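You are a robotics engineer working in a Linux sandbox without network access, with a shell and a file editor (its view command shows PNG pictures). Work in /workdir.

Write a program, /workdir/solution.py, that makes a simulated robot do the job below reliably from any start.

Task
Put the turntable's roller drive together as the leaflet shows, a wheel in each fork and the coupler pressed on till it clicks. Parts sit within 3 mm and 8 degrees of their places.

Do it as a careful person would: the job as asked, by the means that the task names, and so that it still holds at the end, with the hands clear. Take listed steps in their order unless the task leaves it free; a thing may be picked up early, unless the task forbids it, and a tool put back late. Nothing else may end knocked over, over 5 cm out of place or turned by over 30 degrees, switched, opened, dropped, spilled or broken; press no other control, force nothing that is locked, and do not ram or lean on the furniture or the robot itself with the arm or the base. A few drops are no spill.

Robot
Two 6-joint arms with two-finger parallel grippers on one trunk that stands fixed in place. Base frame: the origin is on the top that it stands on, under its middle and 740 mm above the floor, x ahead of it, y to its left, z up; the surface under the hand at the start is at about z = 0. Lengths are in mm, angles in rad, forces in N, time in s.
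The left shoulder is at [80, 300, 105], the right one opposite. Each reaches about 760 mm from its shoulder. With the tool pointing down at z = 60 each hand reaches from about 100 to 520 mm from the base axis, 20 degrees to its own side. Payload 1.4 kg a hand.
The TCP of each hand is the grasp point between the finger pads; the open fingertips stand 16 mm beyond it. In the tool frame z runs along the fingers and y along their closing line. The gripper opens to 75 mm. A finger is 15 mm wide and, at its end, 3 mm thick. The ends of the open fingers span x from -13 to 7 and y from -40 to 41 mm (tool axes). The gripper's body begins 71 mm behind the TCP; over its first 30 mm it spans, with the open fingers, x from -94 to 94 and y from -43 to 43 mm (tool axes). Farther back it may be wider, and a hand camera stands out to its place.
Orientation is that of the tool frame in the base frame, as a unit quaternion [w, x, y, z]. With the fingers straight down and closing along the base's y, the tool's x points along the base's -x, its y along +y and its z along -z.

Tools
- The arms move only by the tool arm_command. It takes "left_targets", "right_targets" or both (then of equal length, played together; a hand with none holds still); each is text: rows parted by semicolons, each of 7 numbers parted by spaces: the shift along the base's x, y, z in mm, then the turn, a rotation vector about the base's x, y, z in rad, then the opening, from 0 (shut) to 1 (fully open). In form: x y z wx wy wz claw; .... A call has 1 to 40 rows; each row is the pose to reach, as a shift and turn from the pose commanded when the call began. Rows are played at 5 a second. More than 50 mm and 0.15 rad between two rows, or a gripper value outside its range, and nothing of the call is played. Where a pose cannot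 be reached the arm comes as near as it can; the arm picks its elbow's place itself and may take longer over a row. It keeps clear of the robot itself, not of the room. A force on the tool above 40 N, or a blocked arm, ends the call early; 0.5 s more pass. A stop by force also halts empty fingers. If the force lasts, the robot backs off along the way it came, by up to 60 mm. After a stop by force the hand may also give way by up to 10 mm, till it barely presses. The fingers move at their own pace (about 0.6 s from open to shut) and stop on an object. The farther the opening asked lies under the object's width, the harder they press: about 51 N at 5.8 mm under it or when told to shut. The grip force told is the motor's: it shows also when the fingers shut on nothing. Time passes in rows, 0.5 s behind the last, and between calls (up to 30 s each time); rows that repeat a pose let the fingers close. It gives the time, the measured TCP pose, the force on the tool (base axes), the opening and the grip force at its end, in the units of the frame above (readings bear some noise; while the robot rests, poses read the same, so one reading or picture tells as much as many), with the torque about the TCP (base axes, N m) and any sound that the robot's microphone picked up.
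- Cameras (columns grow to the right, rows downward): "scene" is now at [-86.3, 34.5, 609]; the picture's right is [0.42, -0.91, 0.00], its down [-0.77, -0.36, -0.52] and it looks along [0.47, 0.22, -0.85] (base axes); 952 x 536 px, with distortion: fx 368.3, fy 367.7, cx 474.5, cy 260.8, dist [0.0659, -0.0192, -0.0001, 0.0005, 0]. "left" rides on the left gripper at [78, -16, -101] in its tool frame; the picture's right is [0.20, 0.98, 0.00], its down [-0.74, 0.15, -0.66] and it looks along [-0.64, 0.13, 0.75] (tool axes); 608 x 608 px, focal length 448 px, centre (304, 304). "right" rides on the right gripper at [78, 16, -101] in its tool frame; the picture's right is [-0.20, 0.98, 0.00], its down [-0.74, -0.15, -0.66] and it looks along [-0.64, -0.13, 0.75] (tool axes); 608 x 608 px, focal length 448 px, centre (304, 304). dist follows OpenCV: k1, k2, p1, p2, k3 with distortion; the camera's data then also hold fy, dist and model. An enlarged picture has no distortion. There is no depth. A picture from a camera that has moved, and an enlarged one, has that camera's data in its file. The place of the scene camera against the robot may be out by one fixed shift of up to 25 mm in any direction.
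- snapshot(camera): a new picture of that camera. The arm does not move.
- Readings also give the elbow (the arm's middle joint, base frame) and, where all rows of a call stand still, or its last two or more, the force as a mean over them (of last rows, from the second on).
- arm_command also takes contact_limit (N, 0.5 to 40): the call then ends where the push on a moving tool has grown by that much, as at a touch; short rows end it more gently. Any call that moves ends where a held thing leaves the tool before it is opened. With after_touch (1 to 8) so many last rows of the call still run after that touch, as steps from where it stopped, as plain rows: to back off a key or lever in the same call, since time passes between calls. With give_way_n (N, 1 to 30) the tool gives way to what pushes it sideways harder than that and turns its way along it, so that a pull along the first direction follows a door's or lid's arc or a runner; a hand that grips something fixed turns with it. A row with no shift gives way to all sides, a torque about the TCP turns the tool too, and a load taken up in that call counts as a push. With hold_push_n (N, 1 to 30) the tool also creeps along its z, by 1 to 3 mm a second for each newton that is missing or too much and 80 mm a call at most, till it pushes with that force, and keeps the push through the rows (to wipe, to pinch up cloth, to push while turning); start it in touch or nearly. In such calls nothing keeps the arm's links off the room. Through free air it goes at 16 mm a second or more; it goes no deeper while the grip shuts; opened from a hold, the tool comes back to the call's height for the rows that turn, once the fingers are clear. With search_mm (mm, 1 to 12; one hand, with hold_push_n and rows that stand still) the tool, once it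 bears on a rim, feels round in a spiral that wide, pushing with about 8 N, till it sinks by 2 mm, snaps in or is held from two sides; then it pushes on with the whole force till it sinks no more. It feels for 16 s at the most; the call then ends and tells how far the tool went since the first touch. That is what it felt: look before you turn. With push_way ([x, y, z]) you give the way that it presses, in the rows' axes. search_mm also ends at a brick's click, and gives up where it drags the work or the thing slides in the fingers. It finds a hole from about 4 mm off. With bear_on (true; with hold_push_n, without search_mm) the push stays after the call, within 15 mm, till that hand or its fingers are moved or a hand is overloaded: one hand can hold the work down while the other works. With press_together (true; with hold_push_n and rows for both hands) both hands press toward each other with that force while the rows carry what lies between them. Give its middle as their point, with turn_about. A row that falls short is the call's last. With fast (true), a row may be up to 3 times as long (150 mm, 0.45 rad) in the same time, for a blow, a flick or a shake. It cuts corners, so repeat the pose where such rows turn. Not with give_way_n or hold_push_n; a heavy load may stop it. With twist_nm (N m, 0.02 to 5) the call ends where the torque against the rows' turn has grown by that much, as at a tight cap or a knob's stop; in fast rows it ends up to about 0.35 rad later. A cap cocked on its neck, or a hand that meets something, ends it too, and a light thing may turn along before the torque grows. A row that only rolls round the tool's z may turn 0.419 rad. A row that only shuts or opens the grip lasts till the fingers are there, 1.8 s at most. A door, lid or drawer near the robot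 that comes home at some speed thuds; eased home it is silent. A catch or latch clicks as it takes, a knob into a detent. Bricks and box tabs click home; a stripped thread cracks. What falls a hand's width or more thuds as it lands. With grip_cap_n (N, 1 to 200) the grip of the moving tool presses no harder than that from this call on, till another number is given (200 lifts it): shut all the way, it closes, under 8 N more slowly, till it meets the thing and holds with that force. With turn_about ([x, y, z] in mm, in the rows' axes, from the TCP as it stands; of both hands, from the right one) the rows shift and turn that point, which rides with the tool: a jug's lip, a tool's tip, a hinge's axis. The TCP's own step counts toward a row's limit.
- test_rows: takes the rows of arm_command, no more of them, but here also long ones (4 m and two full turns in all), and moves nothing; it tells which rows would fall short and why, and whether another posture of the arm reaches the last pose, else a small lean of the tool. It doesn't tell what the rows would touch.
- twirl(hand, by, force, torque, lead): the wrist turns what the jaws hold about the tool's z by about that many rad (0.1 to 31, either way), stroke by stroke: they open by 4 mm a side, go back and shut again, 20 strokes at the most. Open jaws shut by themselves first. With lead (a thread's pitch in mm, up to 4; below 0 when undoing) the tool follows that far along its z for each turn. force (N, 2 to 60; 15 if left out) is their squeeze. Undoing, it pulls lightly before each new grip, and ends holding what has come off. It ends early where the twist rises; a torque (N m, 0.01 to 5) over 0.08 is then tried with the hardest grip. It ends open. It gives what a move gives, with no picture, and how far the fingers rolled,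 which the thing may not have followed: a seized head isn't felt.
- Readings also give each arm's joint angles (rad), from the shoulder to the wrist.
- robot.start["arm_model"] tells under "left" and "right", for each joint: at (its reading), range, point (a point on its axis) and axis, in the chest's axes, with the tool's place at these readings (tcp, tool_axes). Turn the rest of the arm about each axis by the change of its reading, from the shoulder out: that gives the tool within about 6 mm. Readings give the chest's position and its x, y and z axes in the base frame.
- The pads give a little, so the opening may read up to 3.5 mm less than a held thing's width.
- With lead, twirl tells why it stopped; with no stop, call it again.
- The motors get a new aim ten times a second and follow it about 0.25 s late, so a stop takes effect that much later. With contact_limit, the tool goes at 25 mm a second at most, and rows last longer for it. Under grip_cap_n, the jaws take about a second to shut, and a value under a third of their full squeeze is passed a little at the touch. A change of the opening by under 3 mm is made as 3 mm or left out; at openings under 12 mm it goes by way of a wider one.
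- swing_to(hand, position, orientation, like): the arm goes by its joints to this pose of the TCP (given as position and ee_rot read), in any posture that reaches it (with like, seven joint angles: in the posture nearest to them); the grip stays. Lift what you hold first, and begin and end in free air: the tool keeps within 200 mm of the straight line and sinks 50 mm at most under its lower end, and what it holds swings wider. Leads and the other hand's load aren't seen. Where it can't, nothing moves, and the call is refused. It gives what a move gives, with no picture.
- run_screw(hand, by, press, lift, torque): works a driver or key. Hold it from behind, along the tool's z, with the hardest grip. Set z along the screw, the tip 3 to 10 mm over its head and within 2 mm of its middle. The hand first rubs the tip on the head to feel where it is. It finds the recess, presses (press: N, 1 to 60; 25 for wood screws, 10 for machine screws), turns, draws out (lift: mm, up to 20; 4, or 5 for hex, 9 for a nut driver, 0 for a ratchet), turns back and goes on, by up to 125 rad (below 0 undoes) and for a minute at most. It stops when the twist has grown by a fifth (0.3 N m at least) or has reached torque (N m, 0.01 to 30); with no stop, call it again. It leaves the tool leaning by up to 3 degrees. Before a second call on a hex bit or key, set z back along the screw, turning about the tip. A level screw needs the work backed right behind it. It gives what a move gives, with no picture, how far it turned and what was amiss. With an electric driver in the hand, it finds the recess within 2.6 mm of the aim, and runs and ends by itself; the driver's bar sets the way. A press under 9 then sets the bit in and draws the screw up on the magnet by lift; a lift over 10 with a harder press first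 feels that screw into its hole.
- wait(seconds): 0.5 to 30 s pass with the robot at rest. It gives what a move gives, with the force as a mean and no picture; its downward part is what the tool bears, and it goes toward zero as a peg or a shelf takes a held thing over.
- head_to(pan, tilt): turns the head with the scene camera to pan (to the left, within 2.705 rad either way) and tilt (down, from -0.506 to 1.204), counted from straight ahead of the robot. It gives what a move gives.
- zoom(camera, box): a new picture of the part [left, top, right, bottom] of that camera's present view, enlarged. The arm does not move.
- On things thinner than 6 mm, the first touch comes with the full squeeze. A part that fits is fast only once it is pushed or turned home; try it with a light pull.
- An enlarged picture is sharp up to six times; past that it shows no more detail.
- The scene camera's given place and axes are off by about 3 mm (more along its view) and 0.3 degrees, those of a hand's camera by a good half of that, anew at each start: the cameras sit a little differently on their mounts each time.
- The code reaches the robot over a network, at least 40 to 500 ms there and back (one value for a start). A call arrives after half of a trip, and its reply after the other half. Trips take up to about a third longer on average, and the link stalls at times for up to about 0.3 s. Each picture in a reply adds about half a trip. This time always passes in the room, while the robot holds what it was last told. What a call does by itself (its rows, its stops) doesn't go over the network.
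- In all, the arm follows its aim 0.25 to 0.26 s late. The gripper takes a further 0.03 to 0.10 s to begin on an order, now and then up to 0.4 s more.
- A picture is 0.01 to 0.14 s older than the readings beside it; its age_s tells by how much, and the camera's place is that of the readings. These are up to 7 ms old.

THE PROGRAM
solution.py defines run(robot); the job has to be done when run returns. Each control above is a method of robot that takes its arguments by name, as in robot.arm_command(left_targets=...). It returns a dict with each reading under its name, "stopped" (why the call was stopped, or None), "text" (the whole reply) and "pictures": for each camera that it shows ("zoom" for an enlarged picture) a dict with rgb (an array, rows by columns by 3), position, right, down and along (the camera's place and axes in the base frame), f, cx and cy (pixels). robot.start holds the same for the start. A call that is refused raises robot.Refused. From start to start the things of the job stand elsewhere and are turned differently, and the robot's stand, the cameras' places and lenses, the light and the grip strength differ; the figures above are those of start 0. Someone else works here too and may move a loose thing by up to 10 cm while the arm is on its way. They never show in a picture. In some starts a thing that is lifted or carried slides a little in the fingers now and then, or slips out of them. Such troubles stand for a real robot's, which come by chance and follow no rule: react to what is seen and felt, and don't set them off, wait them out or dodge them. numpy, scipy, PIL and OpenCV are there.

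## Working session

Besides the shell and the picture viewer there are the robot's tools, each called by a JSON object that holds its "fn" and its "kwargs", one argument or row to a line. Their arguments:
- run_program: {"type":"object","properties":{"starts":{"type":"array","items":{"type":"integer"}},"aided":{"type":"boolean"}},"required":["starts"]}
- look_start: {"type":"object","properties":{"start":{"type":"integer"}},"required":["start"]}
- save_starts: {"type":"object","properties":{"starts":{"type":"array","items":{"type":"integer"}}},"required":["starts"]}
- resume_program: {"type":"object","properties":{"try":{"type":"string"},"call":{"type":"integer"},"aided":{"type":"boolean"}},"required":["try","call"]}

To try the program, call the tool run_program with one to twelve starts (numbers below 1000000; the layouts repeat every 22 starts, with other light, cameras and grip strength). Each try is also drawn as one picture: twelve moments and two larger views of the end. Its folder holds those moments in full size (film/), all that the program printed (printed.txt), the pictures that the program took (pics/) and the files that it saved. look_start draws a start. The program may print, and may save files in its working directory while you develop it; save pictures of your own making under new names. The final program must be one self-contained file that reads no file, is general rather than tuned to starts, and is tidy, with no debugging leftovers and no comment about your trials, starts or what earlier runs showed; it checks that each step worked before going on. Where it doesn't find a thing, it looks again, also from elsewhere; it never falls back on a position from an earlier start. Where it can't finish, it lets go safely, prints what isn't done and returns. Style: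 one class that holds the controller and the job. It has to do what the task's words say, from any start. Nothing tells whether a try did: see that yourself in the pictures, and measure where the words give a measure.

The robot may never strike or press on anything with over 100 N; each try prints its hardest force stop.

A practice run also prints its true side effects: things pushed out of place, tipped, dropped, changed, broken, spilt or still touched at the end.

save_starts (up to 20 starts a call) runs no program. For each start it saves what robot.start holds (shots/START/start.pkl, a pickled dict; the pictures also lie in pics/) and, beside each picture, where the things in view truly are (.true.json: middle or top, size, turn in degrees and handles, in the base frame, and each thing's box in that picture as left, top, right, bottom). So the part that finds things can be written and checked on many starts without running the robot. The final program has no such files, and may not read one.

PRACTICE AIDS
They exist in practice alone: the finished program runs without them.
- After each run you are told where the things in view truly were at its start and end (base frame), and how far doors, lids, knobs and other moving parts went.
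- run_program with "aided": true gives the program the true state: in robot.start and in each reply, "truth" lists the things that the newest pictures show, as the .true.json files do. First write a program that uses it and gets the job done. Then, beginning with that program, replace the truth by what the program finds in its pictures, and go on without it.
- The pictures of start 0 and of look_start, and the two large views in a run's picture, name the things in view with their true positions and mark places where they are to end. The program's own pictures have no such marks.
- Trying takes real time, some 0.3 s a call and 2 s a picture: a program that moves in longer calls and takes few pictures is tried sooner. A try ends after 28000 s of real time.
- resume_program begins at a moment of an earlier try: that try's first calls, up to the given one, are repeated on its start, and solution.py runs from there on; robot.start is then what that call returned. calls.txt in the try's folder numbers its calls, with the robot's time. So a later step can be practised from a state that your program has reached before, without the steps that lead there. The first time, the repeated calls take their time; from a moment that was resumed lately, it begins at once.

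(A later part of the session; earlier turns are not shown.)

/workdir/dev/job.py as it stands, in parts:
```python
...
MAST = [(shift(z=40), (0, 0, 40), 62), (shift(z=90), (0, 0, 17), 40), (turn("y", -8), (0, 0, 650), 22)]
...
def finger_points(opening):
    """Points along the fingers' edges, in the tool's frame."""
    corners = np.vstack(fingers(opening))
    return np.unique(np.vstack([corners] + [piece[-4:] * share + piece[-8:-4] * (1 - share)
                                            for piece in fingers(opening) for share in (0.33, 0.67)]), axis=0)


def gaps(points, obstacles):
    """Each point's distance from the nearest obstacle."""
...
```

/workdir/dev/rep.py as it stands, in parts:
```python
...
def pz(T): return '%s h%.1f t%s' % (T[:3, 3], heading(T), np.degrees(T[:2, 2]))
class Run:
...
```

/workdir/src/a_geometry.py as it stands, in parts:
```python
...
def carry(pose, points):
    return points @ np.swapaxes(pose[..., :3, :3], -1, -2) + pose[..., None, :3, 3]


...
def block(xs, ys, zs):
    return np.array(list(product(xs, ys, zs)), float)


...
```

{"fn": "run_program", "kwargs": {
  "starts": [2217,2216,166,171],
  "aided": true
}}

```text
start 2217: the program ran to its end; ended at 538 s after 485 calls; force stops 0; side effects: none; picture: runs/040_start2217/film.png
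truly, at the start (base frame, mm): turntable plinth middle [341.0, 122.0, 30.0], turned 88.0 degrees; roller guide middle [305.0, 420.0, 8.0], turned 79.0 degrees; turntable wheel middle [148.0, -137.0, 11.0], turned 109.0 degrees; turntable wheel middle [342.0, -150.0, 11.0], turned -173.0 degrees; turntable wheel middle [227.0, -321.0, 11.0], turned 21.0 degrees; drive coupler middle [79.0, -43.0, 9.0], turned 95.0 degrees; wheel rest middle [232.0, -185.0, 4.0], turned -90.0 degrees; leaflet middle [595.0, 122.0, 133.0], turned -87.0 degrees
truly, at the end (base frame, mm): turntable plinth middle [341.0, 122.0, 30.0], turned 88.0 degrees; roller guide middle [334.0, 137.0, 42.0], turned 27.0 degrees; turntable wheel middle [305.0, 194.0, 45.0], turned 117.0 degrees; turntable wheel middle [422.0, 119.0, 45.0], turned 177.0 degrees; turntable wheel middle [299.0, 55.0, 45.0], turned 57.0 degrees; drive coupler middle [341.0, 122.0, 60.0], turned 149.0 degrees; wheel rest middle [232.0, -185.0, 4.0], turned -90.0 degrees
Trying again, as the roller guide is no longer where it was seen.
Trying again, as the wheel is no longer where it was seen.
Trying again, as the wheel is no longer where it was seen.
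Trying again, as the left arm has no clear posture for its next step.
Trying again, as the left arm has no clear posture for its next step.
Trying again, as the left arm has no clear posture for its next step.
Trying again, as the left arm has no clear posture for its next step.
Trying again, as the wheel is no longer where it was seen.
Trying again, as the wheel is no longer where it was seen.
Trying again, as the left arm has no clear posture for its next step.

start 2216: the program ran to its end; ended at 382 s after 325 calls; force stops 0; side effects: none; picture: runs/040_start2216/film.png
truly, at the start (base frame, mm): turntable plinth middle [302.0, 268.0, 30.0], turned -83.0 degrees; roller guide middle [305.0, 518.0, 8.0], turned -161.0 degrees; turntable wheel middle [330.0, 44.0, 11.0], turned 139.0 degrees; turntable wheel middle [167.0, 101.0, 11.0], turned 62.0 degrees; turntable wheel middle [421.0, -19.0, 11.0], turned -147.0 degrees; drive coupler middle [353.0, -52.0, 9.0], turned 131.0 degrees; leaflet middle [593.0, 285.0, 133.0], turned -92.0 degrees; wheel rest middle [229.0, 14.0, 4.0], turned -109.0 degrees
truly, at the end (base frame, mm): turntable plinth middle [302.0, 268.0, 30.0], turned -83.0 degrees; roller guide middle [292.0, 282.0, 42.0], turned 38.0 degrees; turntable wheel middle [253.0, 332.0, 45.0], turned 128.0 degrees; turntable wheel middle [272.0, 195.0, 45.0], turned 67.0 degrees; turntable wheel middle [381.0, 279.0, 45.0], turned 8.0 degrees; drive coupler middle [302.0, 268.0, 60.0], turned -84.0 degrees; wheel rest middle [229.0, 14.0, 4.0], turned -109.0 degrees; leaflet middle [593.0, 285.0, 133.0], turned -92.0 degrees
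Trying again, as the plinth has been moved.
Trying again, as the roller guide is no longer where it was seen.

start 166: the program ran to its end; ended at 401 s after 297 calls; force stops 0; side effects: none; picture: runs/040_start166/film.png
truly, at the start (base frame, mm): turntable plinth middle [341.0, 291.0, 30.0], turned 95.0 degrees; roller guide middle [232.0, 621.0, 8.0], turned -51.0 degrees; turntable wheel middle [131.0, -41.0, 11.0], turned -161.0 degrees; turntable wheel middle [347.0, 94.0, 11.0], turned 175.0 degrees; turntable wheel middle [118.0, 86.0, 11.0], turned 154.0 degrees; drive coupler middle [340.0, 26.0, 9.0], turned 63.0 degrees; leaflet middle [591.0, 382.0, 133.0], turned -89.0 degrees; wheel rest middle [232.0, 15.0, 4.0], turned -90.0 degrees
truly, at the end (base frame, mm): turntable plinth middle [341.0, 291.0, 30.0], turned 95.0 degrees; roller guide middle [357.0, 292.0, 42.0], turned -86.0 degrees; turntable wheel middle [296.0, 357.0, 45.0], turned 124.0 degrees; turntable wheel middle [420.0, 296.0, 45.0], turned -176.0 degrees; turntable wheel middle [305.0, 219.0, 45.0], turned -116.0 degrees; drive coupler middle [341.0, 291.0, 60.0], turned 34.0 degrees; wheel rest middle [232.0, 15.0, 4.0], turned -90.0 degrees; leaflet middle [591.0, 382.0, 133.0], turned -89.0 degrees
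Trying again, as the plinth has been moved.

start 171: the program ran to its end; ended at 812 s after 520 calls; force stops 0; side effects: none; picture: runs/040_start171/film.png
truly, at the start (base frame, mm): turntable plinth middle [341.0, 122.0, 30.0], turned 88.0 degrees; roller guide middle [305.0, 420.0, 8.0], turned 79.0 degrees; turntable wheel middle [148.0, -137.0, 11.0], turned 109.0 degrees; turntable wheel middle [342.0, -150.0, 11.0], turned -173.0 degrees; turntable wheel middle [227.0, -321.0, 11.0], turned 21.0 degrees; drive coupler middle [79.0, -43.0, 9.0], turned 95.0 degrees; wheel rest middle [232.0, -185.0, 4.0], turned -90.0 degrees; leaflet middle [595.0, 122.0, 133.0], turned -87.0 degrees
truly, at the end (base frame, mm): turntable plinth middle [341.0, 122.0, 30.0], turned 88.0 degrees; roller guide middle [358.0, 122.0, 42.0], turned -92.0 degrees; turntable wheel middle [421.0, 120.0, 45.0], turned 178.0 degrees; turntable wheel middle [303.0, 193.0, 45.0], turned 118.0 degrees; turntable wheel middle [298.0, 55.0, 45.0], turned 58.0 degrees; drive coupler middle [341.0, 122.0, 60.0], turned 149.0 degrees; wheel rest middle [232.0, -185.0, 4.0], turned -90.0 degrees
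Trying again, as the wheel is no longer where it was seen.
Trying again, as the wheel is no longer where it was seen.
Trying again, as the wheel is no longer where it was seen.
Trying again, as the wheel is no longer where it was seen.
Trying again, as the left arm has no clear posture for its next step.
Trying again, as the left arm has no clear posture for its next step.
Trying again, as the hand does not come to its mark.
```

```bash
cd /workdir && awk -F'[][ ]+' '$2>=68 && $2<=82' runs/039_start2217/log.txt | grep -E "REC|TRUTH|pick|bother" | cut -c1-170; for d in runs/040_*; do echo == $d; grep -E "TROUBLE|Error" $d/log.txt | cut -c1-120; done
```

```text
[68 88s]    TRUTH pli[341, 122, 30]88/0 gui[358, 122, 42]-92/0 whe[148, -137, 11]109/0 whe[342, -150, 11]-173/0 whe[227, -321, 11]21/0 cou[79, -43, 9]95/0
[69 88s]    REC wheel 0.99 [ 337. -155.   11.]
[72 91s]    TRUTH pli[341, 122, 30]88/0 gui[358, 122, 42]-92/0 whe[148, -137, 11]109/0 whe[291, -177, 11]-175/51 whe[227, -321, 11]21/0 cou[79, -43, 9]95/0
[73 91s]    REC wheel 0.62 [ 285. -182.   12.]
== runs/040_start166
[13 15s] TROUBLE FAKE SLIP [-43.96  45.5 ] blind 0
[17 19s] !! TROUBLE in find the plinth has been moved
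== runs/040_start171
[13 21s] TROUBLE FAKE SLIP [-0.02 53.51] blind 1
[130 198s] !! TROUBLE in pick the wheel is no longer where it was seen
[199 304s] !! TROUBLE in pick the wheel is no longer where it was seen
[213 326s] !! TROUBLE in pick the wheel is no longer where it was seen
[273 411s] !! TROUBLE in pick the wheel is no longer where it was seen
[285 431s] !! TROUBLE in visit the left arm has no clear posture for its next step
[297 444s] !! TROUBLE in visit the left arm has no clear posture for its next step
[437 667s] !! TROUBLE in descend the hand does not come to its mark
== runs/040_start2216
[13 13s] TROUBLE FAKE SLIP [ 1.55 61.42] blind 0
[17 17s] !! TROUBLE in find the plinth has been moved
[54 65s] !! TROUBLE in descend the roller guide is no longer where it was seen
== runs/040_start2217
[13 18s] TROUBLE FAKE SLIP [-14.56  59.67] blind 1
[32 40s] !! TROUBLE in pick the roller guide is no longer where it was seen
[190 223s] !! TROUBLE in pick the wheel is no longer where it was seen
[204 237s] !! TROUBLE in pick the wheel is no longer where it was seen
[213 246s] !! TROUBLE in visit the left arm has no clear posture for its next step
[222 252s] !! TROUBLE in visit the left arm has no clear posture for its next step
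[284 318s] !! TROUBLE in visit the left arm has no clear posture for its next step
[295 325s] !! TROUBLE in visit the left arm has no clear posture for its next step
[320 344s] !! TROUBLE in pick the wheel is no longer where it was seen
[336 357s] !! TROUBLE in pick the wheel is no longer where it was seen
[416 439s] !! TROUBLE in visit the left arm has no clear posture for its next step
```

```bash
cd /workdir && awk -F'[][ ]+' '$2>=44 && $2<=58' runs/040_start2216/log.txt | grep -E "REC|TRUTH|fit|TROUBLE" | cut -c1-130 | tail -12; echo; awk -F'[][ ]+' '$2>=385 && $2<=437' runs/040_start171/log.txt | grep -E "AIM|ease|visit|descend|insert|pick" | cut -c1-150 | tail -22
```

```text
[44 55s]    fit roller guide 0.83 [295.44 537.37  14.38] h47.7 t[ 0.39 -0.79] moved [-2.7   4.57 -7.67] [ 0.78  0.4  -2.26]
[44 55s]    fit roller guide 0.83 [295.44 537.37  14.38] h47.7 t[ 0.39 -0.78] moved [2.39 1.27 5.9 ] [ 0.78  0.4  -2.26]
[44 55s]    REC roller guide 0.83 [295. 537.  14.]
[48 61s]    TRUTH pli[302, 268, 30]-83/0 gui[305, 518, 8]-161/0 whe[330, 44, 11]139/0 whe[167, 101, 11]62/18 whe[421, -19, 11]-147
[49 61s]    fit roller guide 0.89 [294.83 538.49  13.32] h47.5 t[ 0.47 -1.36] moved [-2.75 -3.25  4.76] [ 1.35  0.5  -2.49]
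[49 61s]    fit roller guide 0.89 [294.84 538.48  13.35] h47.5 t[ 0.47 -1.34] moved [-1.75  6.46 -8.52] [ 1.33  0.5  -2.49]
[49 61s]    REC roller guide 0.89 [295. 538.  13.]
[52 64s]    fit roller guide 0.89 [294.72 535.55  13.65] h47.6 t[ 0.49 -1.01] moved [ 0.56 -0.94  0.2 ] [ 0.02  0.07 -0.25]
[54 65s] !! TROUBLE in descend the roller guide is no longer where it was seen
[56 67s]    TRUTH pli[302, 268, 30]-83/0 gui[225, 529, 8]-162/0 whe[330, 44, 11]139/0 whe[167, 101, 11]62/18 whe[421, -19, 11]-147
[57 67s]    REC roller guide 0.13 [143. 567.   7.]
[58 67s]    REC roller guide 0.14 [260. 607.   3.]

[397 596s]    AIM [13.9  -0.41 21.65] [-1.38 -0.02 -0.01]
[400 603s]    ease l err [ 2.69 -2.06  5.09] dq [ -3.  -8.  -8.  10. -12.  -2.] trim [-0. -3. -4.  3. -2.  1.] F [0.0, 0.3, 1.5]
[401 603s]    AIM [ 1.52 -2.02  5.94] [-1.72  0.4  -0.42]
[404 610s]    ease l err [ 2.5  -2.3   5.73] dq [ -5. -11.  -5.   5. -14.  -0.] trim [ 1.  1. -0. -2.  4.  2.] F [2.7, -1.7, 2.2]
[405 610s]    AIM [ 2.24 -2.17  6.02] [-1.91  0.48 -0.82]
[408 617s]    ease l err [ 2.86 -2.18  5.88] dq [ -5.  -7. -10.  12. -15.  -3.] trim [ 4.  7.  2. -5. 11.  2.] F [1.9, 0.7, 4.1]
[409 617s]    AIM [ 3.2  -2.36  6.07] [-1.47 -0.75  1.04]
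[412 624s]    ease l err [ 2.57 -2.08  5.91] dq [ -6. -11.  -5.   5. -16.  -4.] trim [  6.  10.   8. -11.  19.   3.] F [2.7, -1.1, 5.6]
[413 624s]    AIM [ 2.66 -2.47  6.16] [2.09 1.72 0.68]
[416 631s]    ease l err [ 2.24 -2.02  5.  ] dq [ -6.  -6.  -7.   9. -16.  -1.] trim [  9.  16.  10. -13.  20.   5.] F [2.6, 0.8, 4.8]
[417 631s]    AIM [ 2.4  -2.08  5.07] [-1.43  0.94  0.24]
[420 638s]    ease l err [ 2.71 -2.57  5.29] dq [ -6. -11.  -2.   3. -19.   1.] trim [ 12.  19.  13. -18.  20.   6.] F [4.1, -0.4, 6.0]
[421 638s]    AIM [ 2.8  -2.2   5.09] [-1.05  0.94  0.89]
[424 645s]    ease l err [ 3.37 -2.03  5.03] dq [ -4. -10.  -4.   7. -16.  -1.] trim [ 15.  20.  14. -19.  20.   5.] F [4.3, -1.0, 7.0]
[425 645s]    AIM [ 2.96 -2.22  5.34] [-1.94  0.58  0.57]
[428 652s]    ease l err [ 3.05 -2.53  4.85] dq [ -4. -11.  -1.   1. -19.  -1.] trim [ 17.  20.  17. -20.  20.   6.] F [5.8, -0.1, 6.9]
[429 652s]    AIM [ 3.3  -2.36  5.54] [-1.24 -0.34  0.36]
[432 660s]    ease l err [ 3.6  -2.35  6.59] dq [ -6. -15.  -3.   5. -18.  -1.] trim [ 19.  20.  17. -20.  20.   6.] F [3.6, 0.5, 8.1]
[433 660s]    AIM [ 3.45 -2.39  5.58] [-1.44  0.59  0.55]
[436 667s]    ease l err [ 3.93 -2.58  5.47] dq [ -5. -13.  -0.   2. -22.  -0.] trim [ 20.  20.  18. -20.  20.   7.] F [4.5, 2.1, 6.9]
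[437 667s]    AIM [ 3.81 -2.47  5.71] [-1.68  0.55  0.64]
[437 667s] !! TROUBLE in descend the hand does not come to its mark
```

```bash
cd /workdir && . dev/env && awk -F'[][ ]+' '$2>=375 && $2<=460' runs/040_start171/log.txt | grep -E "TRUTH|visit|pick|bother|REC" | cut -c1-170 | tail -14; python - <<'E'
from rep import *
R=Run('040_start171'); cs=[c for c in sorted(R.P) if 385<=c<=445]; print([(c,os.path.basename(R.P[c])[4:-4]) for c in cs])
pick=[c for c in cs if 'zoom' not in R.P[c] and c<400][-1:]+[409,437]+[c for c in cs if 'zoom' not in R.P[c] and c>437][:1]
cv2.imwrite('/workdir/dev/a.png',np.hstack([cv2.resize(cv2.imread(R.P[c]),(400,400)) for c in pick]))
E
```

```text
[388 578s]    REC coupler 0.62 [ 68. -44.   3.]
[390 587s]    visit left lean 36 q [1.22 0.72 1.29 1.53 1.08 0.74]
[391 587s]    TRUTH pli[341, 122, 30]88/0 gui[358, 122, 42]-92/0 whe[421, 120, 45]178/18 whe[303, 193, 45]118/17 whe[298, 55, 45]58/0 cou[79, -43, 9]95/0
[392 587s]    REC coupler 0.97 [ 68. -42.   4.]
[394 594s]    visit left lean 35 q [1.21 0.67 1.38 1.47 1.07 0.84]
[439 669s]    TRUTH pli[341, 122, 30]88/0 gui[358, 122, 42]-92/0 whe[421, 120, 45]178/18 whe[303, 193, 45]118/17 whe[298, 55, 45]58/0 cou[79, -43, 9]95/0
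[440 669s]    REC coupler 0.76 [ 67. -42.   8.]
[440 669s]    bother left 56.1
[440 669s]    bother right inf
[440 669s] pick left coupler  
[443 679s]    visit left lean 15 q [1.32 0.42 1.66 1.17 1.33 1.18]
[444 679s]    TRUTH pli[341, 122, 30]88/0 gui[358, 122, 42]-92/0 whe[421, 120, 45]178/18 whe[303, 193, 45]118/17 whe[298, 55, 45]58/0 cou[79, -43, 9]95/0
[445 679s]    REC coupler 0.73 [ 69. -43.   8.]
[447 687s]    visit left lean 15 q [1.31 0.35 1.74 1.1  1.34 1.35]
[(387, 'left'), (388, 'zoom'), (391, 'left'), (392, 'zoom'), (395, 'zoom'), (397, 'zoom'), (401, 'zoom'), (405, 'zoom'), (409, 'zoom'), (413, 'zoom'), (417, 'zoom'), (421, 'zoom'), (425, 'zoom'), (429, 'zoom'), (433, 'zoom'), (437, 'zoom'), (439, 'left'), (440, 'zoom'), (444, 'left'), (445, 'zoom')]
```

View /workdir/dev/a.png

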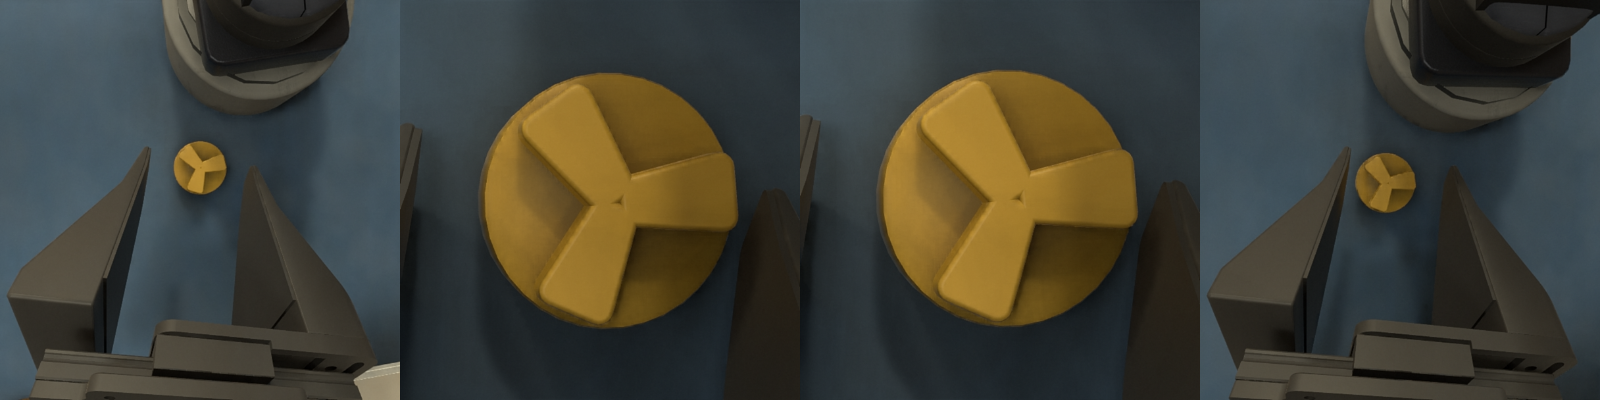

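```bash
cd /workdir && . dev/env && awk -F'[][ ]+' '$2>=392 && $2<=409' runs/040_start171/log.txt | grep -E "fit coupler|follow|NOT" | cut -c1-150 | tail -8; python - <<'E'
from rep import *
R=Run('040_start171'); 
for c in (409,437):
    tool,w,_=R.C[c]['arms']['left']; P=carry(tool,finger_points(w)); i=P[:,2].argmin()
    print(c,pz(tool),'y axis',tool[:3,1],'x axis',tool[:3,0],'lowest tip',P[i],'w',w)
    print('  fingers to mast',gaps(P,MAST).min().round(1),P[gaps(P,MAST).argmin()],'camera',R.C[c]['camera'][:3,3],gaps(R.C[c]['camera'][None,:3,3],MAST))
    body=carry(tool,block(np.linspace(-94,30,9),(-43,0,43),(-71,-101))); print('  body',gaps(body,MAST).min().round(1),body[gaps(body,MAST).argmin()],'low',body[:,2].min().round(1))
E
cp runs/040_start171/film/* /tmp/ 2>/dev/null; ls runs/040_start171/film
```

```text
[396 596s]    follow l [ 68.83 -41.97  29.75] err [0.01 0.03 2.79] dq [ 1. -9. -1.  4.  3.  0.] F [-0.2, 1.1, 1.8] w 46.8
[397 596s]    fit coupler 0.97 [ 68.13 -40.99   4.05] h-104.8 t[2.85 0.07] moved [-0.7   1.02 -0.92] [ 1.13 -0.24 -0.1 ]
[398 598s]    follow l [ 68.89 -41.31   9.41] err [ 0.76 -0.33  5.37] dq [ -2. -12.  -4.  11.  -1.  -3.] F [1.8, 1.9, 3.3] w 46.8
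[401 603s]    fit coupler 0.87 [ 66.68 -40.57   4.07] h-104.0 t[2.75 1.19] moved [-1.45  0.41  0.03] [1.08 0.09 0.78]
[402 605s]    follow l [ 67.97 -43.36   9.63] err [ 1.28 -2.79  5.56] dq [ -4. -11.  -7.   3.  -9.  -9.] F [2.9, 0.4, 5.5] w 46.8
[405 610s]    fit coupler 0.86 [ 66.22 -40.53   4.02] h-102.6 t[2.73 2.29] moved [-0.47  0.05 -0.05] [ 1.04 -0.02  1.41]
[406 612s]    follow l [ 67.04 -42.89   9.72] err [ 0.83 -2.36  5.69] dq [ -3.  -8. -10.   9.  -9. -12.] F [4.3, -0.9, 5.5] w 46.8
[409 617s]    fit coupler 0.78 [ 66.29 -40.28   3.73] h-103.2 t[1.34 3.06] moved [ 0.07  0.25 -0.29] [ 0.79  1.41 -0.52]
409 [ 73.63 -45.01  19.39] h169.4 t[-32.46   8.63] y axis [0.21 0.98 0.04] x axis [-0.8   0.15  0.59] lowest tip [ 66.13 -66.72   2.08] w 46.8
  fingers to mast 5.1 [ 64.45 -18.79  10.93] camera [ 64.37 -63.3  144.82] [62.92]
  body 40.7 [98.95 -9.19 95.98] low 20.4
437 [ 72.88 -44.9   19.02] h169.6 t[-33.49   8.71] y axis [0.21 0.98 0.03] x axis [-0.78  0.14  0.6 ] lowest tip [ 65.08 -66.57   1.78] w 46.8
  fingers to mast 4.1 [ 63.42 -18.68  10.88] camera [ 66.4  -63.75 144.54] [64.18]
  body 41.1 [99.73 -9.32 95.2 ] low 17.4
00_0s.png
01_38s.png
02_78s.png
03_124s.png
04_185s.png
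05_287s.png
06_355s.png
07_440s.png
08_470s.png
09_566s.png
10_667s.png
11_812s.png
```

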